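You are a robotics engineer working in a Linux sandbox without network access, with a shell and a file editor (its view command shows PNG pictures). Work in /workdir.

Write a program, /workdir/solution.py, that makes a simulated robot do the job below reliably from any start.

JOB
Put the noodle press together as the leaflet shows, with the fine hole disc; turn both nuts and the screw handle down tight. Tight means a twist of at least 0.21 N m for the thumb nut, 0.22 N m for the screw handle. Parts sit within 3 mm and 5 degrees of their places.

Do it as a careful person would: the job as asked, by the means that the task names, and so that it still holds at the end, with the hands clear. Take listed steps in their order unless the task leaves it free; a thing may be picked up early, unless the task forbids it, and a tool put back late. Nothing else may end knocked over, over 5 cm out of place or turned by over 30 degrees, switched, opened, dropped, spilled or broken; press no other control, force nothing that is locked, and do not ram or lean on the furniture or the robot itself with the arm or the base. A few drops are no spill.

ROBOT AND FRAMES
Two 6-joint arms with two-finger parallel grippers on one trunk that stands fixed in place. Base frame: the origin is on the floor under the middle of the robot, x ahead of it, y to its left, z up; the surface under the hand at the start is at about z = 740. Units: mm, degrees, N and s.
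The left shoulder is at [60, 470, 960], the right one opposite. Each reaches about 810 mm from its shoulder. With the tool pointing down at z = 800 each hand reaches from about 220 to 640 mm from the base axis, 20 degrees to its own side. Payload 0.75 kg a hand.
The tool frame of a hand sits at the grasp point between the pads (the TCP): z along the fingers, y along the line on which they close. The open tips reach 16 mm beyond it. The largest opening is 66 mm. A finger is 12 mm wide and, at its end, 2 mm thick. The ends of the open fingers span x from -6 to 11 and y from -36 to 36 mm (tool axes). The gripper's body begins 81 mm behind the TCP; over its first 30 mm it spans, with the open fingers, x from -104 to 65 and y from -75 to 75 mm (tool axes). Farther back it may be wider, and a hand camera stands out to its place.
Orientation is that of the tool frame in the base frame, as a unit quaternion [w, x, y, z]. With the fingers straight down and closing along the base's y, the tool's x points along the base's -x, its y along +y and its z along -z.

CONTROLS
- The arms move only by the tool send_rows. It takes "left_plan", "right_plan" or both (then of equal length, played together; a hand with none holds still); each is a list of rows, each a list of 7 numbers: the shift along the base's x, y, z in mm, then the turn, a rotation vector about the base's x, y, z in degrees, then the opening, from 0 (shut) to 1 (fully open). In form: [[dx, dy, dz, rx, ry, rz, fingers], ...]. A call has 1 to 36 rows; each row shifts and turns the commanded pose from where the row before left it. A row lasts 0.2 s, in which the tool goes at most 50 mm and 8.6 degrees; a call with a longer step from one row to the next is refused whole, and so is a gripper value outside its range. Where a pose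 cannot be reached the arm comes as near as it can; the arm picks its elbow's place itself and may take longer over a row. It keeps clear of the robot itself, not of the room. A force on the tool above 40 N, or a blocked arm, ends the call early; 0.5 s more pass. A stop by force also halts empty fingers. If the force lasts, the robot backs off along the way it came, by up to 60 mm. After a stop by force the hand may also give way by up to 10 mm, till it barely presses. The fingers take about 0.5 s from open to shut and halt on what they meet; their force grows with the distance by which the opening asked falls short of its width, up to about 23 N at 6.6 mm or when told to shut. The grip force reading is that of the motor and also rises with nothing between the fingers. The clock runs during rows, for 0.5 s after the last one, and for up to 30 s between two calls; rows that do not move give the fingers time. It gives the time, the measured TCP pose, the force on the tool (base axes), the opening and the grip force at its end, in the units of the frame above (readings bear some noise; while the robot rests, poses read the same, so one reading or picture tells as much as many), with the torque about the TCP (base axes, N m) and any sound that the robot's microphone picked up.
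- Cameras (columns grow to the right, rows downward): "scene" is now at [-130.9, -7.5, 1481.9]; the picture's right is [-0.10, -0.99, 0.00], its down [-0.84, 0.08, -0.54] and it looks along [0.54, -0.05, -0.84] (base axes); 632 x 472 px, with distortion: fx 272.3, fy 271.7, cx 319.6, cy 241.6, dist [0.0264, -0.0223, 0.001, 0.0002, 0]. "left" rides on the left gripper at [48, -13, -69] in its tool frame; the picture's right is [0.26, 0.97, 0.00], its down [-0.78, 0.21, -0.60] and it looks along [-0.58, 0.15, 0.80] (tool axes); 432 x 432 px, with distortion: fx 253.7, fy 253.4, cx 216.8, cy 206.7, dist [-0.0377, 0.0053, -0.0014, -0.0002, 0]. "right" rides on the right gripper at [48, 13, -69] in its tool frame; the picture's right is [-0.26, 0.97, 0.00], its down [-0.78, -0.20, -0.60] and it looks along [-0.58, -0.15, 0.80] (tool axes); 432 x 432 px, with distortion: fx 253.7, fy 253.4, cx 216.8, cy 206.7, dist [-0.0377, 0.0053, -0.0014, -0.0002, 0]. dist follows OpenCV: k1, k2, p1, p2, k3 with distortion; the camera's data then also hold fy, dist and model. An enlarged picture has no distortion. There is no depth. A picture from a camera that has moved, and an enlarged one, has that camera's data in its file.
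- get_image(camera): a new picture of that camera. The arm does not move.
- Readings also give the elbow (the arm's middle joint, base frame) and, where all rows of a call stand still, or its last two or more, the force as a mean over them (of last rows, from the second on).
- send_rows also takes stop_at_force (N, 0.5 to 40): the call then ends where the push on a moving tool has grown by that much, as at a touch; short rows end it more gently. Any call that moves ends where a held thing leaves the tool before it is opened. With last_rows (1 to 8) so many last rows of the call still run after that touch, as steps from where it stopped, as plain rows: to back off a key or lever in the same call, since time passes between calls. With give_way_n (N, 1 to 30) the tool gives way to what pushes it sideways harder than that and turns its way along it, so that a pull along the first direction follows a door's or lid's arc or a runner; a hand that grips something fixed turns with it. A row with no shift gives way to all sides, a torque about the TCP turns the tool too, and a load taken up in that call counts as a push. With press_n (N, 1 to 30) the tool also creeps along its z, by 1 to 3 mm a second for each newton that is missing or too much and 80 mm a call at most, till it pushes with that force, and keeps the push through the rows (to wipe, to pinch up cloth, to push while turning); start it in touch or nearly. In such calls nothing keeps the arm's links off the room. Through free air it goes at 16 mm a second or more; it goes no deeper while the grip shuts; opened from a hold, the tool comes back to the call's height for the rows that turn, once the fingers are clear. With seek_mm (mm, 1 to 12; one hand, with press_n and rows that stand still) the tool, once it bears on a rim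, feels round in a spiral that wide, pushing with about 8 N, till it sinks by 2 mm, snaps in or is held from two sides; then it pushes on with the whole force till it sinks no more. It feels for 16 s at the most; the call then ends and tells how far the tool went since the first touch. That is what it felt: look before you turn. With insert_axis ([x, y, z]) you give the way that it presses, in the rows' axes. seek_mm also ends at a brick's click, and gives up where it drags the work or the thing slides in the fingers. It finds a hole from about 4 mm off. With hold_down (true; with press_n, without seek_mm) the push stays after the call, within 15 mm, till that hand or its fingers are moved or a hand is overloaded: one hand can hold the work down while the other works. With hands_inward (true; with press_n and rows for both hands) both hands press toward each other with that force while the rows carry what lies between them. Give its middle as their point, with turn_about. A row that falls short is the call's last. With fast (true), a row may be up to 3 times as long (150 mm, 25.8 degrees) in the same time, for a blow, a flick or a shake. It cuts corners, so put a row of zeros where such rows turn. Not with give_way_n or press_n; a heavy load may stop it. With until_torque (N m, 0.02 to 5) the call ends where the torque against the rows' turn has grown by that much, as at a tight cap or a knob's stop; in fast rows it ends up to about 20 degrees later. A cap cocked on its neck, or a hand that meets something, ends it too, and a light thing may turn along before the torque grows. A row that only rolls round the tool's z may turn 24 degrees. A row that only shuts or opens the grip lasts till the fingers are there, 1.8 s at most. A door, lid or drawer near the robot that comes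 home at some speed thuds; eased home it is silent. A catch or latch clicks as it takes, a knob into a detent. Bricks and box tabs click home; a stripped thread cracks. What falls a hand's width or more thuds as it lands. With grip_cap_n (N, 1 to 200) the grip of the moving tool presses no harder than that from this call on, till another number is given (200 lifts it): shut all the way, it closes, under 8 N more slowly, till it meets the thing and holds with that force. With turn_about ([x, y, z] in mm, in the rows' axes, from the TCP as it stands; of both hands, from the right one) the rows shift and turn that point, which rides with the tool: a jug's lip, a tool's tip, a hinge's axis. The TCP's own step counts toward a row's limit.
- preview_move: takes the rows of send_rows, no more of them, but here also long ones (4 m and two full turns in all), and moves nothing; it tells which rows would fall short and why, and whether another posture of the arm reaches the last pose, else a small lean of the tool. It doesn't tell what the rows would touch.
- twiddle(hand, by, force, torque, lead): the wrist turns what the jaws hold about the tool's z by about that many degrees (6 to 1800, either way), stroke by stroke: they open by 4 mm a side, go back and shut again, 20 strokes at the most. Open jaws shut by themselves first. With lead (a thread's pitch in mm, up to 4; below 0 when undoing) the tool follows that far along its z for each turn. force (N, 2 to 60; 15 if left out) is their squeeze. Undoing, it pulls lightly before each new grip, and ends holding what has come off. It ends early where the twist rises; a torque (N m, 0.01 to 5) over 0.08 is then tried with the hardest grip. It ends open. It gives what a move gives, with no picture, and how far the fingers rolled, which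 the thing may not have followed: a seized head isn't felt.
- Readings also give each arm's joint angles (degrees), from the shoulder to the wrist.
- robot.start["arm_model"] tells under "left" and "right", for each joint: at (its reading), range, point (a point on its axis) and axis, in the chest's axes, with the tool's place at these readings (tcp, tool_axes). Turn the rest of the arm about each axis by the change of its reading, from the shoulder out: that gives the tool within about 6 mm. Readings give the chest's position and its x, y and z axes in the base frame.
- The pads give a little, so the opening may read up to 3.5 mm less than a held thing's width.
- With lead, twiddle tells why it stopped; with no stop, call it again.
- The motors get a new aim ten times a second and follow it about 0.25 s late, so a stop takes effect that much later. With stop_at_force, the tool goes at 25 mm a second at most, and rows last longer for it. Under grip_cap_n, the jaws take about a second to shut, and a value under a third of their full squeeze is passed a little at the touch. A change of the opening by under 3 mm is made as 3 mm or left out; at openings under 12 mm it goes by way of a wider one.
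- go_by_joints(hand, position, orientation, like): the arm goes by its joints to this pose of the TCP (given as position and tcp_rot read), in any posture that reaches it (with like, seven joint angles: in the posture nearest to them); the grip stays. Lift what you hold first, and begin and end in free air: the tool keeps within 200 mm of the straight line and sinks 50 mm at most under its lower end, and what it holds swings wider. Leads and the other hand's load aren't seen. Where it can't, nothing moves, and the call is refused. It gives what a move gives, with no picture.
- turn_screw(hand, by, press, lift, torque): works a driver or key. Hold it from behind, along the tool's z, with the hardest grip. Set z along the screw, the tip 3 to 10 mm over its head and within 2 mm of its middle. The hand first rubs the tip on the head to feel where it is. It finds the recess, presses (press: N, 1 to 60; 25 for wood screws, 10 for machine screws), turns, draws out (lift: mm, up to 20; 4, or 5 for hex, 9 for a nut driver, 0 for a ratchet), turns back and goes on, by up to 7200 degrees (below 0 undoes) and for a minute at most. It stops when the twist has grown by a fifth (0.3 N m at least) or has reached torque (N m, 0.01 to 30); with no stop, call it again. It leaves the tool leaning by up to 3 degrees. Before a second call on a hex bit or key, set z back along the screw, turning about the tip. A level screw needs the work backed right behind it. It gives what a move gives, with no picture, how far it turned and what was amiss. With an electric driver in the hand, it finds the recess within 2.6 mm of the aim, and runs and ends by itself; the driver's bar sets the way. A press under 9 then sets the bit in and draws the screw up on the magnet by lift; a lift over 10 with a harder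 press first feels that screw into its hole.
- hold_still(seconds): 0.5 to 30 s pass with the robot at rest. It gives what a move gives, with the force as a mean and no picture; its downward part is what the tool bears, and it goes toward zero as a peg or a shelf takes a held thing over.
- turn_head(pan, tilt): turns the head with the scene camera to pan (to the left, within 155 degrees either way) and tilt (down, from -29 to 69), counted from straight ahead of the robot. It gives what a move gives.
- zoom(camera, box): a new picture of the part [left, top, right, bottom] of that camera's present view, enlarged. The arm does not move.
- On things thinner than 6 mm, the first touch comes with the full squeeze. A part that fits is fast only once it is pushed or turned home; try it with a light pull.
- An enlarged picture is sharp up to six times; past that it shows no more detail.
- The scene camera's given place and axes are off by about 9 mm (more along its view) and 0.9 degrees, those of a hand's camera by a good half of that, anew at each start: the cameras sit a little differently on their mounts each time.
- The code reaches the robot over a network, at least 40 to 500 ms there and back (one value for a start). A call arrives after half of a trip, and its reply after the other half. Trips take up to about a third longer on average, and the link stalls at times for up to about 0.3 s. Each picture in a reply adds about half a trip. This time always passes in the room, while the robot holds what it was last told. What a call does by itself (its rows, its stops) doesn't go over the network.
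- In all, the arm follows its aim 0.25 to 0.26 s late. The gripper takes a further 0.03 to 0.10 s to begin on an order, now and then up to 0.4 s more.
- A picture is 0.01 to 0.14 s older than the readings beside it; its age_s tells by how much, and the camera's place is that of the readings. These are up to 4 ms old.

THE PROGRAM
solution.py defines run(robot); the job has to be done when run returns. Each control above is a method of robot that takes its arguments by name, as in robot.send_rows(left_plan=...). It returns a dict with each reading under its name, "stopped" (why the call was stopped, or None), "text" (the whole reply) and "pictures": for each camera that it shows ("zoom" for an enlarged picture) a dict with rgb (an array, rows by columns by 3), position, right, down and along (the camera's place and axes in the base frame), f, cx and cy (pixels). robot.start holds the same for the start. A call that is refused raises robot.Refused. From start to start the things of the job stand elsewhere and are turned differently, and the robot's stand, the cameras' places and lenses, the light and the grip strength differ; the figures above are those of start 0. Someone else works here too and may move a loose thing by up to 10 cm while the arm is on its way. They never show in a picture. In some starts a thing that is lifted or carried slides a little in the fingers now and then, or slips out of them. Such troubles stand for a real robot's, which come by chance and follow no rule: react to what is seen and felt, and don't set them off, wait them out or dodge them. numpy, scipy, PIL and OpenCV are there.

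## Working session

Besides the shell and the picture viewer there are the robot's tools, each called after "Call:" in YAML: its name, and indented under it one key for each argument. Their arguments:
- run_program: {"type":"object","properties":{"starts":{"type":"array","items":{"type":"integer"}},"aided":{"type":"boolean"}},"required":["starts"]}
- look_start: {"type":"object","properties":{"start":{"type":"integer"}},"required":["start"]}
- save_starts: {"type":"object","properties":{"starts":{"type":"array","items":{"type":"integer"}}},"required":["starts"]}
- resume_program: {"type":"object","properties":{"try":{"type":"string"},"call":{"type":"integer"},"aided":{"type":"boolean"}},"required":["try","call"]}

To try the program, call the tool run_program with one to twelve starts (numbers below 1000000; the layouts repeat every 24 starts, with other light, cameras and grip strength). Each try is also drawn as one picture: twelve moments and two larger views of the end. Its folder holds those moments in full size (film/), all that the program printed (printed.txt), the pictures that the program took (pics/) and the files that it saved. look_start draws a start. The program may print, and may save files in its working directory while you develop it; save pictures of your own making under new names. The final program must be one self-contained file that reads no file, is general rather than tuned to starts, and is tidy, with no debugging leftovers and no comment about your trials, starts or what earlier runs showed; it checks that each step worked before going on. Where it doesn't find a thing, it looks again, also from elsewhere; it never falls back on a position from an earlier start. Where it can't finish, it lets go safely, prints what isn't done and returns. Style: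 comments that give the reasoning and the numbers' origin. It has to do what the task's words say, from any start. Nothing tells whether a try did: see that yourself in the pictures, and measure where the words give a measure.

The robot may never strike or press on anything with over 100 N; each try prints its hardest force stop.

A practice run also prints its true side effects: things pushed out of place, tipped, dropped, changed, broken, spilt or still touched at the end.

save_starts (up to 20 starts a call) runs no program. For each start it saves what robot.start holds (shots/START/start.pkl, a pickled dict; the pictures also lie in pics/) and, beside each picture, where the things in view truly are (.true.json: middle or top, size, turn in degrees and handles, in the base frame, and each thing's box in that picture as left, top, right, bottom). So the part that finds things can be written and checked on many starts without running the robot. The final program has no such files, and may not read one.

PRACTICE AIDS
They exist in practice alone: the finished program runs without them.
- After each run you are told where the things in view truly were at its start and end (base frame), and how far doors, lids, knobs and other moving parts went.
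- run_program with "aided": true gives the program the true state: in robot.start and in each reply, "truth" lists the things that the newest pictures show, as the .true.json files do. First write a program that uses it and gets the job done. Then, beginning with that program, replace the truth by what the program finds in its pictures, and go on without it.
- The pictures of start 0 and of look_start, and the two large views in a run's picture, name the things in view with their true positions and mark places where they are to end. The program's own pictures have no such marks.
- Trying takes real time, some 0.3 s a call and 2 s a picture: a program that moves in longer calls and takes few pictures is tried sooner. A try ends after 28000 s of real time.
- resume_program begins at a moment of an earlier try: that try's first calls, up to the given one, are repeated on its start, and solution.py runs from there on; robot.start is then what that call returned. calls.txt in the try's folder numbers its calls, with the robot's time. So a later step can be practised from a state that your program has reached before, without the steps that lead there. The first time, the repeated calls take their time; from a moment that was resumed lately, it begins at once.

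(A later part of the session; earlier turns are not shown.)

View /tmp/a.png

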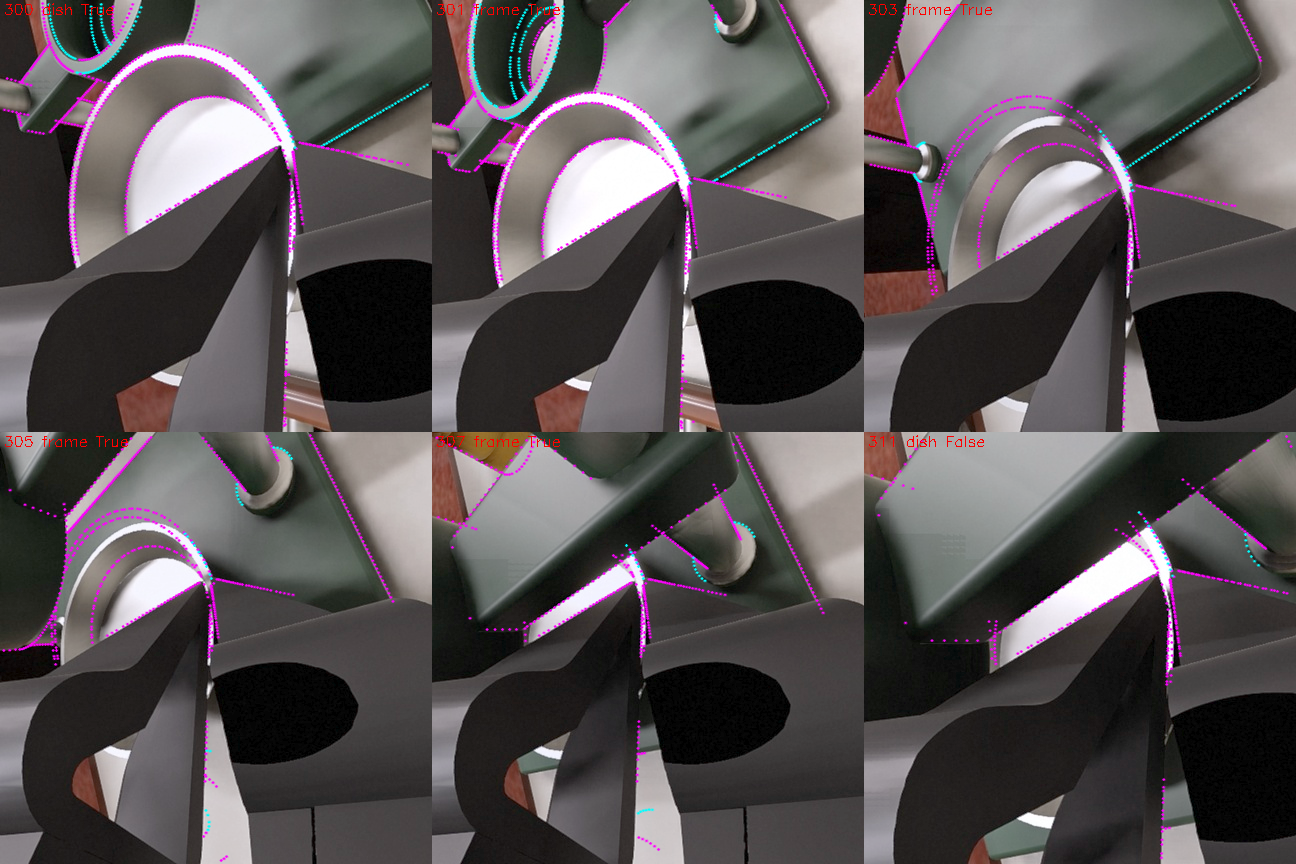

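```bash
cd /workdir; grep -E '^\[(29[6-9]|30[0-9]|31[0-9]),' runs/044_start120/readings.txt | cut -c1-260; cat src/30_parts.py
```

```text
[296, 477.3, "right", 4, [377.9, -483.6, 763.1], [-19.8, 41.2, 0.0, 104.0, 29.5, 75.6, 54.8], [1.0, -1.2, 5.6], [-0.1, 0.04, 0.12], 3.2, 27.4, null]
[297, 479.2, "right", 6, [377.5, -484.2, 788.2], [-20.0, 37.5, 0.0, 104.7, 29.1, 78.4, 56.1], [5.8, -1.2, -5.9], [-0.08, -0.2, -0.07], 3.2, 27.9, null]
[299, 484.5, "right", 20, [383.0, -195.5, 838.9], [20.7, 26.4, 0.0, 111.9, 59.7, 55.7, 86.2], [2.4, -0.7, 2.6], [0.04, 0.14, 0.18], 3.2, 28.3, null]
[302, 487.1, "right", 6, [385.7, -192.1, 792.1], [20.9, 33.9, 0.0, 110.9, 64.5, 52.6, 78.7], [-3.8, -1.0, 2.2], [0.1, 0.1, 0.02], 3.0, 28.2, null]
[304, 489.8, "right", 8, [378.3, -133.2, 785.6], [28.9, 37.4, 0.0, 105.1, 66.7, 50.2, 85.0], [-4.6, -3.9, 4.3], [0.2, 0.2, 0.1], 2.8, 28.2, null]
[306, 492.0, "right", 5, [377.6, -102.7, 785.3], [32.7, 39.0, 0.0, 101.3, 66.8, 48.5, 88.8], [-4.9, -6.0, 4.9], [0.19, 0.2, 0.19], 2.8, 28.1, null]
[308, 495.3, "right", 11, [375.6, -100.8, 784.2], [33.1, 39.0, 0.0, 101.7, 67.6, 47.9, 88.4], [-6.5, -2.3, 6.4], [0.08, 0.07, 0.06], 2.8, 27.9, null]
[309, 498.4, "right", 12, [377.3, -101.6, 784.0], [32.9, 39.1, 0.0, 101.5, 67.3, 47.9, 88.1], [-1.8, -1.4, 5.8], [0.19, 0.26, 0.24], 2.8, 28.4, null]
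[310, 501.6, "right", 12, [376.3, -102.9, 783.5], [32.8, 39.0, 0.0, 101.7, 67.3, 48.1, 88.4], [-5.1, -2.2, 6.3], [0.19, 0.23, 0.19], 2.8, 28.0, null]
[313, 505.8, "right", 12, [377.7, -103.8, 782.4], [31.9, 39.6, 0.0, 103.1, 72.7, 48.6, 82.7], [-4.7, -3.3, 3.5], [0.11, 0.21, 0.1], 2.8, 27.9, null]
[314, 508.7, "right", 11, [378.6, -101.9, 783.8], [32.0, 39.5, 0.0, 103.0, 73.2, 48.5, 82.3], [-5.9, -3.8, 2.5], [0.03, 0.1, 0.02], 2.8, 27.7, null]
[315, 511.9, "right", 12, [378.1, -102.2, 784.3], [32.0, 39.4, 0.0, 103.2, 73.4, 48.6, 82.2], [-4.9, -1.5, 3.8], [-0.05, -0.02, 0.07], 2.8, 28.6, null]
[317, 513.8, "right", 3, [378.2, -101.8, 781.3], [32.0, 39.9, 0.0, 103.2, 74.0, 48.6, 81.6], [-5.1, -4.3, 4.7], [0.09, 0.09, 0.11], 2.8, 28.2, null]
[318, 515.3, "right", 4, [378.5, -101.7, 781.2], [32.0, 40.0, 0.0, 103.1, 74.0, 48.6, 81.5], [-4.4, -2.3, 3.5], [0.05, 0.05, 0.08], 2.8, 28.2, null]
[319, 516.6, "right", 2, [379.6, -101.6, 781.3], [31.9, 40.0, 0.0, 103.1, 74.4, 48.3, 81.0], [-0.1, -0.3, 3.5], [0.04, 0.07, 0.16], 11.8, 0.1, null]
# ---------------------------------------------------------------- the things of the job (sizes measured in pictures)

def can(r, z0, z1, x=0.0, wall=np.inf):
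    """A block of bulk, for keeping clear: centre, half sizes, corner radius, wall thickness."""
    return x, 0, (z0 + z1) / 2, 0, 0, (z1 - z0) / 2, r, wall


def slab(low, high):
    return (*np.add(low, high) / 2, *np.subtract(high, low) / 2, 0, np.inf)


def ring_of(r, z, count=8, x=0.0):
    angle = np.arange(count) * 2 * np.pi / count
    return np.c_[x + r * np.cos(angle), r * np.sin(angle), np.full(count, z)]


def grid(xs, ys, zs):
    return np.array(list(itertools.product(xs, ys, zs)), float)


class Kind:
    """A kind of thing: its edges, its bulk, spots that show its colour, the turn after which it looks the same
    (0 for a round thing), how it lies on the table, by how many degrees it may lie tipped after a fall, and
    the colours that it shows when upside down, if these are others."""

    def __init__(self, name, shape, bulk, spots, period=0, rest=pose(), falls=(), underside=()):
        self.name, self.shape, self.period, self.rest = name, shape.done(), period, rest
        self.spots, self.underside = list(spots.items()), underside or list(spots.items())
        self.bulk = np.array(bulk, float)
        self.balls = np.vstack([self._skin(*block) for block in self.bulk])
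        self.lies = [spun(yaw) @ rest for yaw in range(0, max(period, 1), 6)]
        self.fallen = [spun(yaw) @ self.tipped(angle) for angle in falls
                       for yaw in (range(0, 360, 10) if angle < 180 else range(0, max(period, 1), 6))]

    def tipped(self, angle):
        turn = pose(turn=(angle, 0, 0))
        x, y, _ = apply(turn, self.shape.middle)
        return shifted(turn, (-x, -y, -apply(turn, self.balls[:, :3])[:, 2].min()))

    @staticmethod
    def _skin(x, y, z, hx, hy, hz, r, _):
        """Points (as balls of no radius) on the outside of one block."""
        def steps(half):
            return np.linspace(-half, half, int(half / 9) + 2)
        if r:
            points = np.vstack([ring_of(r, h, int(r / 3) + 6) for h in steps(hz)])
        else:
            points = grid(steps(hx), steps(hy), steps(hz))
        return np.c_[points + (x, y, z), np.zeros(len(points))]

    def lying(self, x, y, yaw=0.0):
        return upright(x, y, TABLE, yaw) @ self.rest


BASE_TOP, LEDGE, RING_TOP, BAR_SEAT, NUT_SEAT, BOSS_TOP, STUD_TOP = 14.0, 75.0, 90.0, 190.0, 204.0, 212.0, 220.0
STUD = 75.0  # from the frame's middle to a post
STAND_TOP = 12.0  # each disc is laid out on a stand
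HANDLE = (0, 0, 90)  # the middle of the screw's handle, from its tip


def frame_kind():
    s, bulk = Shape(), [slab((-95, -65, 0), (95, 65, BASE_TOP)), can(33, 70, RING_TOP, wall=5)]
    s.box((-95, -65, -1), (95, 65, BASE_TOP), 5.5, bottom=0.5)
    for x in (-STUD, STUD):
        s.rod((x, 0, 21), (x, 0, 190), 7)
        s.rod((x, 0, 191), (x, 0, 218), 3.7, 0.6, 2.5)
        s.turned([(11, 12, 0, 0), (11, 18, 0.3, 0), (7, 20, 0, 0), (7, 190, 1, 0.3), (3.6, 190, 0, 0),
                  (3.6, 219, 0, 0), (3.3, STUD_TOP, 1, 0.3), (0, STUD_TOP, 0, 0)], (x, 0))
        near, far = sorted(np.sign(x) * np.array([31, 86]))
        s.box((near, -11, 70), (far, 11, 82), 2)
        bulk += [can(7, 12, 190, x), can(4, 190, STUD_TOP, x), can(11, 12, 18, x), slab((near, -11, 70), (far, 11, 82))]
    s.turned([(19, 70, 1, 0), (33, 70, 1, 0), (33, RING_TOP, 1, 0.5), (28.4, RING_TOP, 1, 0.5), (26.3, LEDGE, 0, 0.3),
              (19, LEDGE, 1, 0.3)], closed=True)
    s.rod((0, 0, 70), (0, 0, RING_TOP), 33)
    return Kind("frame", s, bulk, {"green": grid((-85, -45, 0, 45, 85), (-55, -30, 30, 55), [BASE_TOP])}, 180)


def dish_kind():
    s = Shape()
    s.turned([(0, 0, 0, 0), (41.9, 0, 1, 0), (51, 15.2, 1, 0), (51.15, 16.1, 1, 0.5), (47.95, 16.1, 1, 1),
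              (41.1, 0.2, 0, 1), (0, 0.2, 0, 0)])
    return Kind("dish", s, [can(51, 0, 17, wall=9)], {"grey": np.r_[ring_of(44, 9, 12), ring_of(20, 1)]})


def disc_kind():
    s = Shape(1.0)
    s.turned([(0, 0, 0, 0), (23.7, 0, 1, 0), (25.5, 1.8, 1, 0), (25.5, 2.4, 1, 0), (24.9, 3, 1, 0), (0, 3, 0, 0)])
    return Kind("disc", s, [can(25.5, 0, 3)], {"brass": ring_of(21.5, 3, 12)})


def stand_kind():
    s = Shape()
    s.turned([(0, 0, 0, 0), (15, 0, 1, 0), (15, STAND_TOP, 1, 0), (0, STAND_TOP, 0, 0)])
    return Kind("stand", s, [can(15, 0, STAND_TOP)], {})


def barrel_kind():
    s = Shape()
    s.turned([(21.5, 0, 1, 0), (24, 0, 1, 0), (25, 1, 1, 0), (25, 58.5, 1, 0), (23.5, 60, 1, 0), (21.5, 60, 1, 1)],
             closed=True)
    s.rod((0, 0, 2), (0, 0, 58), 25)
    return Kind("barrel", s, [can(25, 0, 60, wall=3.5)], {"brass": np.r_[ring_of(20, 8), ring_of(20, 28)]},
                falls=[90])


def piston_kind():
    s = Shape(1.0)
    # Its bright side mirrors the table, so its lower edge may not show.
    s.turned([(0, 0, 0, 0), (19.9, 0, 0.3, 0), (20.9, 1, 0.3, 0), (20.9, 19, 1, 1), (19.9, 20, 1, 0), (8.9, 20, 0, 0.4),
              (8.9, 74, 1, 0), (7.9, 75, 1, 0.3), (0, 75, 0, 0)])
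    s.rod((0, 0, 2), (0, 0, 18), 20.9)
    s.rod((0, 0, 20), (0, 0, 73), 8.9)
    return Kind("piston", s, [can(20.9, 0, 20), can(8.9, 20, 75)],
                {"grey": np.r_[ring_of(16, 10), grid((0,), (0,), (35, 45, 55, 65))]}, falls=[102])


def bar_kind():
    s = Shape()
    s.box((-92, -15, 0), (92, 15, 14), 0.2, top=0.3, bottom=0.6)
    for x in (-STUD, STUD):
        s.circle((x, 0), 4.75, 14, (0, 1), (-1, 0), 1, 1)
    for x, r in ((-STUD, 4.75), (0, 6.4), (STUD, 4.75)):
        s.circle((x, 0), r, 0, (0, -1), (-1, 0), 1, 1)
    s.turned([(14, 14, 0, 1), (14, 22, 1, 0.3), (8.4, 22, 1, 0.5), (6.4, 20, 0, 0), (0, 20, 0, 0)])
    s.rod((0, 0, 15), (0, 0, 21), 14)
    paint = grid((-86, -60, -45, -30, 30, 45, 60, 86), (-8, 8), (8,))
    return Kind("bar", s, [slab((-92, -15, 0), (92, 15, 14)), can(14, 14, 22)], {"green": paint, "brass": ring_of(11, 22, 6)},
                180, falls=[180], underside=[("green", paint), ("green", ring_of(10, 0, 6))])


def nut_kind():
    s = Shape(0.8)
    # The rim is scalloped, so the hole's sharp edge counts for more.
    s.turned([(4.3, 0, 2, 2), (9, 0, 0.2, 0.5), (9, 4, 0, 0.5), (13.6, 4, 0.6, 0), (14.83, 5.2, 0.6, 0),
              (14.83, 14.6, 0.6, 0), (13.6, 16, 0.6, 0), (4.3, 16, 2, 2)], closed=True, ribs=18)
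    s.rod((0, 0, 5.2), (0, 0, 14.6), 14.9)
    return Kind("nut", s, [can(15, 4, 16), can(9, 0, 4)], {"brass": ring_of(10, 13)}, falls=[90, 180])


def screw_kind():
    s = Shape(1.0)
    s.box((-31, -9, 81), (31, 9, 99), 6)
    s.turned([(0, 0, 0, 0), (4, 0, 1, 0), (5, 1.5, 0, 0), (5, 57, 0, 0), (11, 57, 1, 0.5), (11, 63, 1, 0.5),
              (7, 63, 0, 0.3), (7, 83, 0, 0)])
    s.rod((0, 0, 3), (0, 0, 55), 5.56, 0.6, 4)
    s.rod((0, 0, 57), (0, 0, 63), 11)
    s.rod((0, 0, 63), (0, 0, 81), 7)
    # Lying, it rests on collar and handle, so its tip points 3 degrees up.
    return Kind("screw", s, [can(6, 0, 57), can(11, 57, 63), can(7, 63, 81), slab((-31, -9, 81), (31, 9, 99))],
                {"red": grid((-24, -12, 0, 12, 24), (0,), (87, 93)), "grey": grid((0,), (0,), (10, 25, 40, 60))},
                360, pose((0, 60, 14.1), (93, 0, 0)))


def block_kind():
    s = Shape()
    s.box((-20, -20, 0), (20, 20, 58), 0.3, top=0.4, sides=0.3)
    s.circle((0, 0), 7.5, 58, (0, 1), (-1, 0), 1, 1)
    return Kind("block", s, [slab((-20, -20, 0), (20, 20, 58))],
                {"brass": np.r_[ring_of(15, 58), ring_of(15, 12)]}, 90)


def leaflet_kind():
    """The leaning board, in its own plane: its rim, the printed grid and the dark view from above."""
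    s = Shape(4.0)
    s.box((-210, 0, -2), (210, 302, 0), top=1.0)
    lines = [((x, 7), (x, 271)) for x in np.linspace(-201, 201, 6)] + [((-201, y), (201, y)) for y in (7, 139, 271)]
    patch = [(123.4, 38.7), (196.3, 38.7), (196.3, 87.8), (123.4, 87.8)]
    for weight, edges in ((0.4, lines), (1.0, zip(patch, patch[1:] + patch[:1]))):
        for a, b in edges:
            s.line((*a, 0), (*b, 0), UP, UP, 0, 0, weight)
    return Kind("leaflet", s, [slab((-210, 0, -25), (210, 302, 0))], {"green": grid((130, 142, 178, 190), (44, 82), (0,))},
                360, pose((0, -94, 1), (61, 0, 0)))


FRAME, DISH, DISC, STAND, BARREL, PISTON, BAR, NUT, SCREW, BLOCK, LEAFLET = (make() for make in (
    frame_kind, dish_kind, disc_kind, stand_kind, barrel_kind, piston_kind, bar_kind, nut_kind, screw_kind,
    block_kind, leaflet_kind))
LEAFLET.lies = [spun(yaw) @ LEAFLET.rest for yaw in range(-120, -59, 2)]  # it faces the robot


# ---------------------------------------------------------------- the gripper (tool axes)

WIDEST, TIP = 66.0, 16.0


def finger_section(z, opening):
    """x range, inner and outer y of a finger at depth z. The fingers are wedges whose tips meet first."""
    back = TIP - z
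    inner = opening / 2 - 0.1 + 0.103 * back
    return -1.8 - 0.371 * back, 8.2 + 0.17 * back, inner, inner + 1.9 + 0.447 * back


def lowest_tip(tool, opening):
    low, high, _, outer = finger_section(TIP, opening)
    return apply(tool, grid((low, high), (-outer, outer), [TIP]))[:, 2].min()


@functools.lru_cache(64)
def jaws(opening):
    """The fingers as the hand's camera sees them."""
    s = Shape(0.7)
    for side in (-1, 1):
        def corner(z, which):
            low, high, inner, outer = finger_section(z, opening)
            x, y = ((high - 0.02 * (TIP - z), inner), (low, inner), (high + 0.02 * (TIP - z) - 0.2, outer), (low, outer))[which]
            return x, side * y, z
        inside, outside, front, back = (0, -side, -0.1), (0, side, 0.35), (1, 0, 0.2), (-1, 0, 0.35)
        s.line(corner(TIP, 0), corner(-29, 0), inside, front)
        s.line(corner(TIP, 1), corner(-39, 1), inside, back)
        s.line(corner(TIP, 2), corner(-19, 2), outside, front)
        s.line(corner(TIP, 0), corner(TIP, 1), inside, UP)
        s.line(corner(TIP, 0), corner(TIP, 2), front, UP)
        s.solid([corner(z, k) for z in (TIP, -52) for k in range(4)])
        s.solid([corner(z, k) for z in (-36, -75) for k in range(4)]
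                + [(30, side * y, -52) for y in finger_section(-52, opening)[2:]])
    return s.done()


@functools.lru_cache(64)
def hand_balls(hand, opening):
    """Balls (x, y, z, radius) that fill the fingers, and those that fill the rest of the hand."""
    fingers = []
    for z in (15, 9, 2, -7, -18, -30, -42, -54, -68):
        low, high, inner, outer = finger_section(max(z, -56), opening)
        r = min((outer - inner) / 2, 1 + (TIP - z) / 4)
        high = 29 if z < -45 else high  # near its root the finger bulges toward the camera
        fingers += [(x, side * (inner + outer) / 2, z, r) for side in (-1, 1)
                    for x in np.linspace(low + 0.7 * r, high - 0.7 * r, 3)]
    body = [(x, y, -95, 17) for x in (-21, 11) for y in np.linspace(-62, 62, 8)]
    body += [(52, 16 if hand == "right" else -16, -93, 17), (32, 0, -98, 14),  # the hand's camera on its stalk
             (-96, 0, -121, 27), (-80, 0, -138, 27), (-50, 0, -135, 20),  # the housing opposite
             (-8, 0, -130, 38), (0, 0, -165, 33), (0, 0, -200, 38)]
    return np.array(fingers), np.array(body, float)
```

```bash
cd /workdir; cat src/88_thread.py; grep -n "checkpoint .* screw" runs/044_start98/log.txt; awk '/checkpoint .* screw/{f=1} f' runs/044_start98/log.txt | grep -v "scene sees" | cut -c1-200 | head -120
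```

```text
# ---------------------------------------------------------------- screwing home

# grip is how the fingers take it from above, lift how far they rise to go back round it, and tight the twist asked for.
Thread = collections.namedtuple("Thread", "pitch grip lift tight")
THREADS = {NUT: Thread(1.25, GRIPS[NUT][0]._replace(opening=42), 0, 0.21),
           SCREW: Thread(1.75, Grip(aimed(HANDLE, 6, x=0), 18, 38, 0, True), 24, 0.22)}
ROLL = 158.0  # how far the wrist is turned either way


def fold(rig, arm, frame):
    """Swings the held screw in line with the fingers."""
    screw = arm.load
    for _ in range(3):
        if in_line(screw.local):
            return
        strain, way = folding(arm, frame, screw.local, rig.obstacles(arm))
        if np.isinf(strain):
            break
        rig.travel(arm, arm.reach(way[0]))
        look_at_load(rig, arm)
        rig.confirm(arm.camera, frame)
        way = folding(arm, frame, screw.local, rig.obstacles(arm))[1]
        arm.glide(way[1], 8)
        try:
            arm.follow([arm.reach(tool, arm.goal) for tool in way[2:-2]], learn=0)
        finally:
            arm.glide(way[-2], 5)
        handle = apply(screw.place, HANDLE)
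        screw.put(arm, turned_about(screw.place, handle, swing(screw.place[:3, 2], UP)), [1.5, 0.5, 1, 1, 4, 1],
                  pose(handle, arm.place[:3, :3]))
        arm.glide(way[-1], 10)
        look_at_load(rig, arm)
    if not in_line(screw.local):
        raise Trouble("the screw does not swing upright in the fingers")


def over_thread(arm, thing):
    """The tool's pose for a stroke: upright over the thing, with the wrist wound back as far as it can be."""
    tool = thing.place @ THREADS[thing.kind].grip.hold
    tool = turned_about(tool, apply(tool, (0, 0, 10)), swing(tool[:3, 2], -UP))
    q = arm.link.inverse(tool)
    if q is None:
        raise Trouble(f"the {arm.hand} hand does not reach the {thing.name}")
    # The handle can be taken again after each half turn, a nut at any turn.
    room = q[5] - arm.errors[5] + ROLL
    return tool @ spun(-room + (room % 180 if thing.kind is SCREW else 0))


def look_at_thread(rig, arm, thing, seat):
    """Tells whether the thing is seen. If not at once, the frame may have shifted, or the thing sit cocked."""
    for doubt in ([0.4, 0.4, 1, 0.5, 0.5, 5], [1.5, 1.5, 2, 6, 6, 10]):
        thing.loosen(doubt)
        if thing in rig.look(arm.camera, seat.parent, thing, points=np.r_[thing.outline, [seat.place[:3, 3]]]):
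            return True
        rig.confirm(arm.camera, seat.parent)
    return False


def take_again(rig, arm, thing, seat):
    """Winds the open hand back and shuts it on the thing."""
    thread = THREADS[thing.kind]
    if norm(gap(arm.place, over_thread(arm, thing))[:2]) > 12:
        rig.travel(arm, arm.reach(shifted(over_thread(arm, thing), 45 * UP)))
        rig.confirm(arm.camera, seat.parent)
    else:
        if thread.lift:
            arm.glide(shifted(arm.place, thread.lift * UP), 10)
        arm.roll(arm.reach(over_thread(arm, thing))[5], fast=True)
    arm.grip(thread.grip.opening)
    seen = look_at_thread(rig, arm, thing, seat)
    # The joints sag and creep, so the hand is set right for each stroke.
    tool = over_thread(arm, thing)
    if gap(tool, arm.place)[2] > 12:
        if norm(gap(arm.place, tool)[:2]) > 2:
            arm.settle(shifted(tool, 22 * UP), within=1.0)
        arm.glide(tool, 6)
    if norm(gap(arm.place, tool) * (1, 1, 0.4, 0.5, 0.5, 0.1)) > (3 if thread.lift else 1.5):
        arm.settle(tool, within=1.0)
    arm.rest()
    arm.grip(0)
    if not holds(arm, thread.grip.width):
        if not seen:
            rig.forget(thing)
        raise Trouble(f"the fingers missed the {thing.name} on its thread")


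def tighten(arm, idle):
    """Turns on by small steps, and gives the greatest twist beyond the idle one. At about 0.35 N m the pads slip
    and begin to creep off sideways, so it ends at 0.31, or as soon as the twist falls."""
    most = 0.0
    for _ in range(16):
        arm.follow([arm.goal + (0, 0, 0, 0, 0, turn) for turn in (1.5, 3)], learn=0)
        most = max(most, arm.twist - idle)
        if most > 0.31 or arm.twist - idle < most - 0.1:
            break
    arm.relax()
    return most


def screw_home(rig, arm, thing, seat):
    """Turns a thing that stands on its thread down, stroke by stroke, till it is tight."""
    thread, idle, twists, heights = THREADS[thing.kind], [0.06], [], []
    rig.park(rig.other(arm))
    # A nut takes about 7 strokes, the screw 12. The twist is read to some 0.03 N m, hence the margin.
    for _ in range(24):
        take_again(rig, arm, thing, seat)
        # A stop takes a quarter of a second, so the last turns are made slowly.
        start = arm.q[5]
        heights.append(misfit(thing, seat)[1])
        near = heights[-1] < thread.pitch * (ROLL - start) / 360 + 1.8
        if arm.roll(ROLL, learn=0, fast=not near, until_torque=0.1 if near else 0.2):
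            twists.append(tighten(arm, np.median(idle)))
        else:
            idle.append(arm.twist)
        turn = arm.q[5] - start
        # The stroke sets it straight on its thread, even if it sat cocked.
        height = max(heights[-1] - thread.pitch * turn / 360, 0)
        thing.put(seat.parent, seat.place @ upright(0, 0, height, yaw_of(thing.local) - turn), [0.4, 0.4, 0.7, 1, 1, 2])
        arm.grip(thread.grip.opening)
        stuck = len(heights) > 8 and heights[-9] - heights[-1] < 1
        if max(twists, default=0) > thread.tight + 0.07 or len(twists) == 4 or stuck:
            break
    arm.glide(shifted(arm.place, 30 * UP), 8)
    look_at_thread(rig, arm, thing, seat)
    if not seated(thing, seat):
        raise Trouble(f"the {thing.name} does not go down its thread")
    if max(twists, default=0) < thread.tight:
        raise Trouble(f"the {thing.name} is not tight")
571:== checkpoint 765 screw t=1418 cpu=276
598:== checkpoint 818 screw t=1496 cpu=281
631:== checkpoint 870 screw t=1578 cpu=291
== checkpoint 765 screw t=1418 cpu=276
[765 t=1418] PICK screw right from [ 564.4 -501.6  754. ] tilt 3 w 62 back False
    [768] right sees screw   ok sc 0.62 n 295 sur 0.9 d [ 0.9  0.8 -0.7  0.  -0.3  0.2] err [ 1.2 -1.6 -0.7] tilt 93.2/93
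    [770] right sees screw   ok sc 0.55 n 325 sur 0.3 d [ 0.1 -0.4  0.1 -0.  -0.1 -0.2] err [ 1.3 -1.7 -0.7] tilt 93.2/93
    settle right in 2: [-0.2 -0.1  0.   0.3  0.3  0.1]
    [773] right sees screw   ok sc 0.55 n 329 sur 1.4 d [ 0.7 -0.5 -0.6 -0.1 -0.1 -0.1] err [ 1.6 -1.9 -0.8] tilt 93.3/93
[776 t=1444]   grasped right 61.2 33.0
    [778] right sees screw   ok sc 0.71 n 298 sur 0.6 d [ 0.9  0.3  1.8 -0.1 -1.4  0.1] err [ 2.4 -1.9 -0.1] tilt 94.9/93
[778 t=1446]   picked 61.2 32.5 in hand [ 0.7 -0.5 -1.  -0.2 -1.3  0.1]
    [780] right sees screw   ok sc 0.71 n 300 sur 15.0 d [  0.7  -0.9 -12.3  -5.6  -5.7   0. ] err [-0.2  0.2  0.7] tilt 83.9/82
    [781] right sees bar     ok sc 0.90 n 351 sur 1.6 d [-0.1  0.3 -0.7  0.1 -0.1  0. ] err [ 1.  -0.7  6.1] tilt 0.0/0
    [781] right sees frame   ok sc 0.90 n 351 sur 1.6 d [  0.5   0.1 189.4   0.1  -0.1  -0.2] err [ 1.2 -0.3 -0. ] tilt 0.0/0
    [786] right sees screw   ok sc 0.56 n 199 sur 2.9 d [-8.1  8.3 -0.9  4.7  4.5 -0.1] err [ 0.7 -0.4  0. ] tilt 7.2/8
    [788] right sees screw   ok sc 0.53 n 226 sur 1.5 d [-0.4  0.1 -0.4 -0.   0.3 -0.7] err [ 0.5 -1.3 -1.3] tilt 7.0/7
    [789] right sees bar     ok sc 0.83 n 203 sur 0.7 d [-0.1  0.4 -0.4 -0.  -0.   0.1] err [ 1.1 -0.9  6.1] tilt 0.0/0
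    [789] right sees frame   ok sc 0.83 n 203 sur 0.7 d [  0.9  -0.2 189.6   0.    0.   -0. ] err [ 1.3 -0.5 -0.1] tilt 0.1/0
    [794] right sees screw   ok sc 0.63 n 201 sur 1.8 d [-7.   6.7 -0.5  3.9  4.1  0.1] err [ 0.2 -0.4 -1.6] tilt 6.1/7
    [796] right sees screw   ok sc 0.58 n 230 sur 0.2 d [-0.2  0.1 -0.3 -0.   0.1 -0.2] err [ 0.7 -0.4 -2.1] tilt 6.4/8
    [797] right sees bar     ok sc 0.90 n 203 sur 1.2 d [-0.2  0.6 -0.5 -0.1 -0.   0.1] err [ 1.2 -0.9  6.1] tilt 0.1/0
    [797] right sees frame   ok sc 0.90 n 203 sur 1.2 d [  0.9  -0.1 189.5  -0.   -0.   -0.1] err [ 1.3 -0.5 -0.1] tilt 0.1/0
    [802] right sees screw   ok sc 0.62 n 203 sur 1.5 d [-6.2  6.2  0.2  3.9  3.9  0.2] err [ 1.  -0.6 -2.5] tilt 6.1/8
[802 t=1490] TROUBLE the screw does not swing upright in the fingers
Trying again, as the screw does not swing upright in the fingers.
== checkpoint 818 screw t=1496 cpu=281
[818 t=1496] PICK screw right from [ 289.9 -477.6 1010.1] tilt 2 w 62 back False
[818 t=1496]   picked 61.2 33.1 in hand [ 0. -0.  0.  0.  0.  0.]
    [820] right sees screw   ok sc 0.63 n 226 sur 0.2 d [ 0.8 -0.4 -0.1 -0.3 -0.5  0.1] err [ 1.7 -1.2 -2.8] tilt 6.2/7
    [821] right sees bar     ok sc 0.73 n 207 sur 0.5 d [ 0.3 -0.3 -0.4  0.   0.   0. ] err [ 1.2 -0.9  6.1] tilt 0.1/0
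    [821] right sees frame   ok sc 0.73 n 207 sur 0.5 d [  1.1  -0.6 189.7   0.   -0.   -0.2] err [ 1.4 -0.5 -0.1] tilt 0.1/0
    [826] right sees screw   ok sc 0.59 n 204 sur 2.6 d [ 7.3 -6.9  0.7 -4.5 -4.7  0.3] err [ 1.5 -1.1 -2.7] tilt 6.6/7
    [828] right sees screw   ok sc 0.60 n 231 sur 0.1 d [-0.   0.   0.4 -0.1 -0.   0.1] err [ 1.4 -1.1 -2.6] tilt 6.9/7
    [829] right sees bar     ok sc 0.72 n 201 sur 0.4 d [ 0.3 -0.2 -0.1  0.   0.  -0. ] err [ 1.1 -1.   6.1] tilt 0.0/0
    [829] right sees frame   ok sc 0.72 n 201 sur 0.4 d [  1.1  -0.6 189.9   0.   -0.   -0.1] err [ 1.3 -0.6 -0.1] tilt 0.1/0
    [834] right sees screw   ok sc 0.61 n 205 sur 2.2 d [ 6.9 -7.4  0.4 -4.6 -4.4 -0.1] err [ 1.4 -1.3 -2.8] tilt 6.5/7
    [836] right sees screw   ok sc 0.57 n 233 sur 0.0 d [-0.2  0.1  0.2  0.   0.1  0. ] err [ 1.8 -1.5 -2.1] tilt 6.7/7
    [837] right sees bar     ok sc 0.73 n 202 sur 0.3 d [ 0.3 -0.1 -0.2  0.   0.   0. ] err [ 1.  -1.1  6.1] tilt 0.0/0
    [837] right sees frame   ok sc 0.73 n 202 sur 0.3 d [  1.   -0.6 189.9   0.   -0.   -0.1] err [ 1.2 -0.7 -0.1] tilt 0.0/0
    [842] right sees screw   ok sc 0.59 n 207 sur 2.2 d [ 7.4 -6.8  0.3 -4.3 -4.6 -0.1] err [ 2.1 -1.1 -3.2] tilt 6.7/7
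[842 t=1546] TROUBLE the screw does not swing upright in the fingers
Trying again, as the screw does not swing upright in the fingers.
[842 t=1546]   PUT ASIDE
[842 t=1546] SETDOWN screw
    push short [-0.5  1.1  1.1] [3.1, 0.7, 2.8]
    push short [-0.6  1.1  1.2] [1.4, -0.2, 2.5]
    push short [-0.6  1.1  0.2] [2.0, 1.3, 1.8]
    push short [-0.5  1.2  0.3] [2.6, 0.3, 2.6]
    push short [-0.6  1.3  0.3] [1.5, 0.1, 2.7]
    push short [-1.   1.3 -2.5] [1.8, -0.5, 13.3]
    push short [-3.1  1.  -7.4] [3.2, -0.5, 18.4]
[851 t=1568]   let go screw None tilt 7.3 tool None
[854 t=1574]   FORGET screw [ 511.5 -419.   738.2]
== checkpoint 870 screw t=1578 cpu=291
[870 t=1578] PICK screw right from [ 275.7 -359.6  754.1] tilt 3 w 62 back False
    [872] right sees screw   ok sc 0.58 n 296 sur 0.8 d [ 0.  -0.1 -1.4  0.   0.  -0. ] err [-0.7 -0.9 -0.5] tilt 93.0/93
    [874] right sees screw   ok sc 0.63 n 286 sur 0.4 d [-0.1  0.   0.7  0.   0.1  0. ] err [-0.7 -0.8 -0.5] tilt 93.0/93
    settle right in 2: [ 0.1 -0.7  0.5 -0.2 -0.1  0.1]
    [877] right sees screw   ok sc 0.67 n 285 sur 0.1 d [0.2 0.1 0.2 0.  0.  0. ] err [-0.5 -0.8 -0.5] tilt 93.0/93
[880 t=1607]   grasped right 61.2 32.9
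    [882] right sees screw   ok sc 0.66 n 279 sur 0.7 d [-0.4 -0.4 -0.2 -0.  -0.2 -0.4] err [-1.2 -0.6 -0.1] tilt 92.5/93
[882 t=1609]   picked 61.2 33.2 in hand [ 0.4  0.8 -0.3 -0.3 -0.   0.5]
    [886] right sees screw   ok sc 0.68 n 278 sur 2.2 d [ 0.5  0.1 -2.6  1.3  1.6  0.2] err [ 1.3 -1.7  0.2] tilt 88.3/88
    [887] right sees bar     NO sc 0.00 n 0 sur 0.0 d [0. 0. 0. 0. 0. 0.] err [ 1.5 -1.   6.1] tilt 0.1/0
    [887] right sees frame   ok sc 0.00 n 0 sur 0.0 d [  1.2  -0.4 190.   -0.   -0.   -0.2] err [ 1.6 -0.6 -0.1] tilt 0.1/0
    [892] right sees screw   ok sc 0.59 n 231 sur 8.8 d [ 7.2 -6.4 -3.7 -3.5 -4.2 -0.7] err [ 0.5 -0.3 -1. ] tilt 5.6/5
    [894] right sees screw   ok sc 0.62 n 268 sur 0.5 d [-0.3 -0.1 -0.8 -0.2  0.1 -0. ] err [ 0.9 -0.4 -1.8] tilt 5.3/5
    [895] right sees bar     ok sc 0.72 n 223 sur 0.1 d [-0.1  0.1 -0.3 -0.  -0.   0. ] err [ 1.2 -0.7  6. ] tilt 0.1/0
    [895] right sees frame   ok sc 0.72 n 223 sur 0.1 d [  0.7   0.  189.7  -0.   -0.1   0. ] err [ 1.4 -0.4 -0.1] tilt 0.1/0
    [900] right sees screw   ok sc 0.63 n 238 sur 1.9 d [ 6.1 -3.4 -0.1 -2.3 -3.9 -0.3] err [ 0.6  0.4 -1.8] tilt 4.4/5
[900 t=1653]   folded 4.2 [ 3.5 -0.2 13.2]
[900 t=1653] BRING screw
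    [902] right sees screw   ok sc 0.65 n 252 sur 4.0 d [-0.3  1.1 -7.4  0.3  0.3  0.6] err [ 1.8 -0.5 -1.7] tilt 0.6/2
    [903] right sees bar     ok sc 0.69 n 212 sur 0.3 d [ 0.1 -0.   0.4 -0.   0.  -0.1] err [ 1.5 -0.8  6. ] tilt 0.1/0
    [903] right sees frame   ok sc 0.69 n 212 sur 0.3 d [  1.1  -0.2 190.4   0.    0.1  -0.1] err [ 1.6 -0.5 -0.1] tilt 0.1/0
    [905] right sees bar     ok sc 0.70 n 208 sur 0.1 d [-0.1 -0.   0.3  0.   0.  -0. ] err [ 1.5 -0.9  6. ] tilt 0.1/0
    [905] right sees frame   ok sc 0.70 n 208 sur 0.1 d [  0.9  -0.4 190.3   0.    0.   -0.1] err [ 1.5 -0.6 -0.1] tilt 0.1/0
    settle right in 2: [-0.1  0.7 -0.2  0.1  0.2 -0.1]
    [908] right sees bar     ok sc 0.75 n 183 sur 0.2 d [-0.  -0.   0.3  0.   0.  -0. ] err [ 1.5 -0.9  6. ] tilt 0.1/0
    [908] right sees frame   ok sc 0.75 n 183 sur 0.2 d [  1.1  -0.3 190.3   0.    0.   -0.1] err [ 1.6 -0.6 -0.1] tilt 0.1/0
    [908] right sees screw   ok sc 0.65 n 298 sur 2.2 d [ 0.3  0.3 -1.2  0.  -0.   0.1] err [ 2.  -0.3 -2. ] tilt 0.2/1
    settle right in 2: [ 0.2  0.5  0.2 -0.   0.1 -0.1]
    [911] right sees bar     ok sc 0.72 n 185 sur 0.2 d [-0.1  0.   0.3  0.   0.  -0. ] err [ 1.5 -0.9  6. ] tilt 0.1/0
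    [911] right sees frame   ok sc 0.72 n 185 sur 0.2 d [  1.   -0.3 190.3   0.   -0.   -0.1] err [ 1.6 -0.6 -0.1] tilt 0.1/0
    [911] right sees screw   ok sc 0.64 n 302 sur 0.6 d [ 0.1  0.2 -0.6  0.1 -0.   0. ] err [ 1.5 -0.1 -2.1] tilt 0.1/1
[911 t=1674]   lined [-0.4 -0.7 -0.4  0.1 -0.2  0.2]
    push short [ 0.2  0.1 -2.6] [9.5, 9.7, 4.0]
    push short [-0.2  0.2 -1. ] [8.6, 9.7, 4.4]
    push short [-1.3 -1.  -3.2] [3.6, 2.3, 9.3]
[914 t=1682]   let go screw [ -2.5   0.5 164.2] tilt 0.8 tool [ -2.7   1.  274.8]
[916 t=1685]   inserted
    [920] right sees bar     ok sc 0.73 n 288 sur 0.3 d [-0.   0.1 -0.6 -0.   0.   0. ] err [ 1.3 -0.8  6. ] tilt 0.1/0
    [920] right sees frame   ok sc 0.73 n 288 sur 0.3 d [  0.9  -0.1 189.5   0.   -0.   -0.1] err [ 1.4 -0.5 -0.1] tilt 0.1/0
    [920] right sees screw   ok sc 0.53 n 204 sur 0.1 d [-0.2 -0.3 -0.1  0.  -0.1  0.3] err [ 1.9  0.1 -2.6] tilt 0.8/0
    settle right in 1: [ 0.2 -0.5 -0.1 -0.2 -0.5  0.2]
[924 t=1699]   stroke screw [2.2 9.1 0.9] off [ 0.4  0.1 -2.1 -0.1  0.4 -0.4] open 17.2 32.8
    [929] right sees bar     ok sc 0.63 n 189 sur 0.4 d [ 0.   0.1 -0.3 -0.  -0.   0.1] err [ 1.4 -0.8  6. ] tilt 0.1/0
    [929] right sees frame   ok sc 0.63 n 189 sur 0.4 d [  1.2  -0.1 189.7  -0.   -0.    0. ] err [ 1.5 -0.5 -0.2] tilt 0.1/0
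    [929] right sees screw   ok sc 0.64 n 204 sur 1.8 d [ 0.5 -0.2  1.5  0.2  0.3  0.5] err [ 1.3 -0.7 -1.8] tilt 0.4/0
    settle right in 2: [-0.5  0.3 -0.2  0.2 -0.  -0.5]
[934 t=1719]   stroke screw [0.4 8.9 0.4] off [ 0.3 -0.6  0.8  0.2 -0.   0. ] open 17.2 32.9
    [939] right sees bar     ok sc 0.59 n 190 sur 0.3 d [-0.1  0.1 -0.2 -0.  -0.   0.1] err [ 1.4 -0.8  6. ] tilt 0.1/0
    [939] right sees frame   ok sc 0.59 n 190 sur 0.3 d [  1.   -0.1 189.8  -0.   -0.   -0. ] err [ 1.5 -0.5 -0.2] tilt 0.1/0
    [939] right sees screw   ok sc 0.62 n 206 sur 1.0 d [ 0.5 -0.2  0.7  0.2  0.3  0.2] err [ 1.3 -0.7 -1.2] tilt 0.4/0
[942 t=1733]   stroke screw [0.4 8.5 0.3] off [ 0.6 -0.4 -0.7 -0.1  0.4 -0.3] open 17.2 33.1
    [947] right sees bar     ok sc 0.59 n 188 sur 0.3 d [-0.2  0.2 -0.1 -0.  -0.   0. ] err [ 1.4 -0.8  6. ] tilt 0.1/0
    [947] right sees frame   ok sc 0.59 n 188 sur 0.3 d [  0.9  -0.1 189.9  -0.   -0.   -0.1] err [ 1.5 -0.4 -0.2] tilt 0.1/0
    [947] right sees screw   ok sc 0.68 n 211 sur 1.2 d [ 0.7 -0.2  0.1  0.2  0.2  0.1] err [ 1.3 -0.7 -1. ] tilt 0.3/0
[950 t=1747]   stroke screw [0.5 7.7 0.2] off [ 0.5  1.   1.2  0.2 -0.   0. ] open 17.2 33.3
    [955] right sees bar     ok sc 0.58 n 187 sur 0.2 d [-0.   0.1 -0.2 -0.  -0.   0. ] err [ 1.4 -0.7  5.9] tilt 0.1/0
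    [955] right sees frame   ok sc 0.58 n 187 sur 0.2 d [  1.1  -0.2 189.8  -0.   -0.   -0.1] err [ 1.5 -0.4 -0.2] tilt 0.1/0
    [955] right sees screw   ok sc 0.61 n 209 sur 0.5 d [ 0.3 -0.2  0.2  0.2  0.4  0. ] err [ 1.2 -0.7 -0.7] tilt 0.5/0
    settle right in 1: [ 0.7 -0.4 -0.7  0.1 -0.3 -0.2]
[959 t=1764]   stroke screw [0.3 7.  0.4] off [0.2 0.1 1.8 0.4 0.1 0.1] open 17.2 32.8
    [964] right sees bar     ok sc 0.58 n 192 sur 0.2 d [-0.1  0.1 -0.3 -0.  -0.   0. ] err [ 1.4 -0.8  5.9] tilt 0.1/0
    [964] right sees frame   ok sc 0.58 n 192 sur 0.2 d [  1.   -0.2 189.7  -0.   -0.   -0.1] err [ 1.5 -0.4 -0.2] tilt 0.1/0
    [964] right sees screw   ok sc 0.62 n 205 sur 0.6 d [ 0.4 -0.1 -0.   0.3  0.3 -0. ] err [ 1.3 -0.7 -0.6] tilt 0.5/0
    settle right in 2: [ 0.5  0.4 -0.6 -0.  -0.2  0.1]
[969 t=1784]   stroke screw [0.3 6.1 0.4] off [ 0.3 -0.1 -0.3 -0.  -0.  -0.3] open 17.2 33.1
    [974] right sees bar     ok sc 0.56 n 192 sur 0.3 d [-0.1  0.2 -0.1 -0.  -0.  -0. ] err [ 1.4 -0.8  5.9] tilt 0.1/0
    [974] right sees frame   ok sc 0.56 n 192 sur 0.3 d [  1.   -0.  189.9  -0.   -0.   -0.1] err [ 1.5 -0.4 -0.3] tilt 0.1/0
    [974] right sees screw   ok sc 0.60 n 210 sur 0.4 d [ 0.1 -0.2  0.2  0.2  0.5  0.2] err [ 1.2 -0.7 -0.4] tilt 0.6/0
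```

```bash
cd /workdir; grep -n -E "FOUND|found|SWEEP|sweep|DISCOVER|discover" dev/log.py | head; grep -h -i -E "cand|discover|sweep" runs/04[0-4]*/log.txt | cut -c1-170 | grep -v scene | head -70
```

```text
53:_wrap('sweep',lambda job,t,*a:(print(T(),'  SWEEP',t.name),ev('sweep')),None,Job)
[990 t=1492]   SWEEP dish
[1192 t=1756]   SWEEP dish
lay barrel; haul left 40; pull; dish@1.4; [dish]; [disc]; [barrel]; [piston]; !314 the left hand met something; !315 the left hand met something; lay bar; !316 the left h
[492 t=853]   SWEEP bar
haul left 170; pull; pull; dish@1.5; dish@3.6; dish@0.8; [dish]; !241 a thing slipped out of the fingers; [disc]; [barrel]; [piston]; !422 the right hand met something; !
[525 t=858]   SWEEP piston
[529 t=871]   SWEEP piston
[547 t=912]   SWEEP piston
[566 t=963]   SWEEP piston
[609 t=1068]   SWEEP piston
[616 t=1091]   SWEEP piston
[635 t=1136]   SWEEP piston
[655 t=1184]   SWEEP piston
[705 t=1285]   SWEEP piston
[737 t=1397]   SWEEP piston
[757 t=1449]   SWEEP piston
lay first nut; haul right 190; pull; pull; pull; lay dish; !212 the dish has slid in the fingers; lay dish; !265 a thing slipped out of the fingers; dish@2.1; dish@1.9; d
```

```bash
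cd /workdir; for d in runs/04[1-4]*; do g=$(grep -h "grasped" $d/log.txt | tail -1 | awk '{print $NF}'); echo $d grip $g $(grep -h "  folded" $d/log.txt | awk '{print $4}' | tr '\n' ' '); done; sed -n 1,200p dev/log.py
```

```text
runs/041_start0 grip 23.1
runs/041_start3 grip 28.0
runs/041_start7 grip 33.0
runs/041_start9 grip 33.2
runs/042_start27 grip 32.9 4.6
runs/042_start35 grip 33.3 0.4
runs/042_start48 grip 31.1 1.5
runs/042_start49 grip 24.4
runs/042_start5 grip 22.3 0.3
runs/042_start50 grip 25.9
runs/042_start52 grip 32.8 4.9
runs/042_start54 grip 29.7 3.8
runs/042_start55 grip 32.6 1.7
runs/042_start56 grip 30.2 3.6
runs/043_start101 grip 27.7 4.8
runs/043_start51 grip 33.1 2.2
runs/043_start57 grip 32.6 1.3
runs/043_start58 grip 29.4 4.1
runs/043_start72 grip 33.3 2.1
runs/043_start73 grip 25.6 3.6
runs/043_start74 grip 25.9 4.4
runs/043_start77 grip 21.2 4.3
runs/043_start79 grip 27.3 2.6
runs/043_start98 grip 32.7
runs/044_start101 grip 27.3 0.7
runs/044_start120 grip 28.2
runs/044_start121 grip 33.2 2.4
runs/044_start123 grip 32.6 4.5
runs/044_start124 grip 33.3 4.3
runs/044_start126 grip 32.9 4.6
runs/044_start127 grip 32.6 4.5
runs/044_start128 grip 21.0 2.7
runs/044_start74 grip 25.9 4.9
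runs/044_start98 grip 32.9 4.2
# ======== DEV LOGGING ========
def _wrap(name,before=None,after=None,owner=None):
    G=globals(); f=getattr(owner,name) if owner else G[name]
    def g(*a,**k):
        if before: before(*a,**k)
        r=f(*a,**k)
        if after: after(r,*a,**k)
        return r
    setattr(owner,name,g) if owner else G.__setitem__(name,g)
def T(): return '[%d t=%.0f]'%(SPY.n,SPY.t)
def tr(thing): truth(thing.kind.name,'frame')
EV=[]
def ev(s): EV.append(s)
_wrap('pick',lambda rig,a,t,g:print(T(),'PICK',t.name,a.hand,'from',t.place[:3,3],'tilt %.0f'%tilt_of(t.place@g.hold@pose(turn=(180,0,0))),'w',g.width,'back',g.backward),
      lambda r,rig,a,t,g:print(T(),'  picked',a.reading('opening'),a.reading('finger_force'),'in hand',gap(inv(g.hold),t.local)))
_wrap('lay_down',lambda rig,a,s:(print(T(),'LAY',a.load.name,s.place[:3,3]),ev('lay '+a.load.name)))
_wrap('set_down',lambda rig,a:(print(T(),'SETDOWN',a.load.name),ev('SETDOWN '+a.load.name)))
_wrap('bring',lambda rig,a,s:print(T(),'BRING',a.load.name))
_wrap('drag',lambda rig,f,h:(print(T(),'HAUL',h.arm.hand,h.post,len(h.path),gap(h.path[0],h.path[-1]),[t.name for t in h.in_way]),ev('haul %s %d'%(h.arm.hand,10*len(h.path)))),lambda r,rig,f,h:(print(T(),'  hauled',gap(h.path[-1],f.place)),truth('frame','dish')))
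_wrap('pull',lambda rig,f,h,s:print(T(),' PULL',len(s),gap(s[0],s[-1]),'cost %.1f'%pinch(rig,h,f,s)[0]),lambda r,rig,f,h,s:(print(T(),'  pulled',gap(s[-1],f.place)),ev('pull')))
_wrap('line_up',None,lambda r,rig,arm,seat,w:print(T(),'  lined',gap(seat.way(inv(arm.load.local))[-2],arm.place)))
_wrap('push',None,lambda r,arm,*a,**k:print('    push short',r,arm.reading('ft_force')),Arm)
_wrap('let_go',lambda arm,parent,*a:print(T(),'  let go',arm.load.name,parent and (inv(parent.place)@arm.load.place)[:3,3],'tilt %.1f'%tilt_of(arm.load.place),'tool',parent and (inv(parent.place)@arm.place)[:3,3]))
def _insp(r,rig,arm,thing,*a,**k):
    print(T(),'  inspected',thing.name,thing.local[:3,3],'tilt %.1f'%tilt_of(thing.local),'world',gap(thing.root.place,thing.place)[:2]); tr(thing)
    ev('%s@%.1f'%(thing.name,norm(thing.local[:2,3])))
_wrap('inspect',None,_insp)
_wrap('insert',None,lambda r,rig,arm,seat,w:print(T(),'  inserted'))
_wrap('take_again',None,lambda r,rig,arm,thing,seat:print(T(),'  stroke',thing.name,np.array(misfit(thing,seat)),'off',gap(arm.place,over_thread(arm,thing)),'open',arm.reading('opening'),arm.reading('finger_force')))
_tighten=tighten
def tighten(arm,idle):
    ser=[]; f=arm.follow
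    def note():
        y=''
        if 'now' in SPY.__dict__ and os.environ.get('YAW','1'):
            SPY.zoom(camera=arm.hand,box=[100,150,330,380]); c=[t for t in SPY.now if t['name'] in('thumb nut','screw handle')]
            if c: y='/%.0f'%min(c,key=lambda t:norm((arm.place[:3,3]-t['centre'])[:2]))['yaw']
        ser.append('%.0f:%.2f%s'%(arm.q[5],arm.twist,y))
    def follow(*a,**k):
        r=f(*a,**k); note(); return r
    note(); arm.follow=follow
    try: r=_tighten(arm,idle)
    finally: del arm.follow
    note()
    print(T(),'  TWIST %.2f idle %.2f'%(r,idle),arm.reading('opening'),arm.reading('finger_force'),' '.join(ser)); ev('%.2f'%r)
    return r
_wrap('fold',None,lambda r,rig,arm,f:print(T(),'  folded %.1f'%norm(swing(-arm.load.local[:3,2],UP)),apply(arm.load.local,HANDLE)))
_wrap('advance',lambda job,thing,*a:checkpoint(job,thing.name),lambda r,job,thing,s,w:(print(T(),'ADVANCED',thing.name,r,np.array(misfit(thing,s))),r and ev('['+thing.name+']')),Job)
_wrap('rehearse',None,lambda r,job,h=None:print('  rehearsed',h and (h.arm.hand,len(h.path)),r[0],'%.1f'%r[1]),Job)
_wrap('wake',None,lambda r,job:print(T(),'WOKE near',job.rig.near,'missing',[t.name for t in job.loose+[job.leaflet] if t not in job.rig.things]),Job)
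_wrap('forget',lambda rig,t:print(T(),'  FORGET',t.name,t.place[:3,3]),None,Rig)
_wrap('back_out',lambda rig,a:(print(T(),'  BACK OUT'),ev('backout')),None,Rig)
_wrap('sweep',lambda job,t,*a:(print(T(),'  SWEEP',t.name),ev('sweep')),None,Job)
_wrap('put_aside',lambda job,a:print(T(),'  PUT ASIDE'),None,Job)
def _cap(job,*a,**k):
    if SPY.t>float(os.environ.get('CAP',2900)): raise SystemError('TIME CAP')
_wrap('survey',_cap,None,Job)
_ti=Trouble.__init__
def _trouble(self,*a):
    _ti(self,*a); print(T(),'TROUBLE',*a); ev('!%d %s'%(SPY.n,*a))
Trouble.__init__=_trouble
_hc=hole_count
def hole_count(*a):
    n=_hc(*a); print('    holes',n); return n
_init=Job.__init__
def _remember(job,robot):
    global JOB
    JOB=job; _init(job,robot)
Job.__init__=_remember
def _end(job):
    say('; '.join(EV)[-1500:])
    say(T(),'END cpu %.0f rss %d'%(time.process_time(),resource.getrusage(resource.RUSAGE_SELF).ru_maxrss/1024),'pending',[s[0].name for s in job.pending()])
_run=run
def run(robot):
    try: _run(spy(robot))
    except SystemError: ev('TIME CAP')
    except Exception:
        print(traceback.format_exc()); checkpoint(JOB,'CRASH'); raise
    finally: _end(JOB)
def resume(robot,path):
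    spy(robot); job=restore(path)
    def go():
        try: job.build()
        except Trouble as t: print('Giving up',t)
        job.leave()
    try: guarded(job,go)
    finally: _end(job)
_wrap('turn_over',lambda rig,t:(print(T(),'TURN OVER',t.name),ev('turnover '+t.name)),lambda r,rig,t:print(T(),'  turned over',t.local[:3,3],tilt_of(t.local)))
_wrap('grasp',None,lambda r,rig,a,t,g:print(T(),'  grasped',a.hand,a.reading('opening'),a.reading('finger_force')))
```

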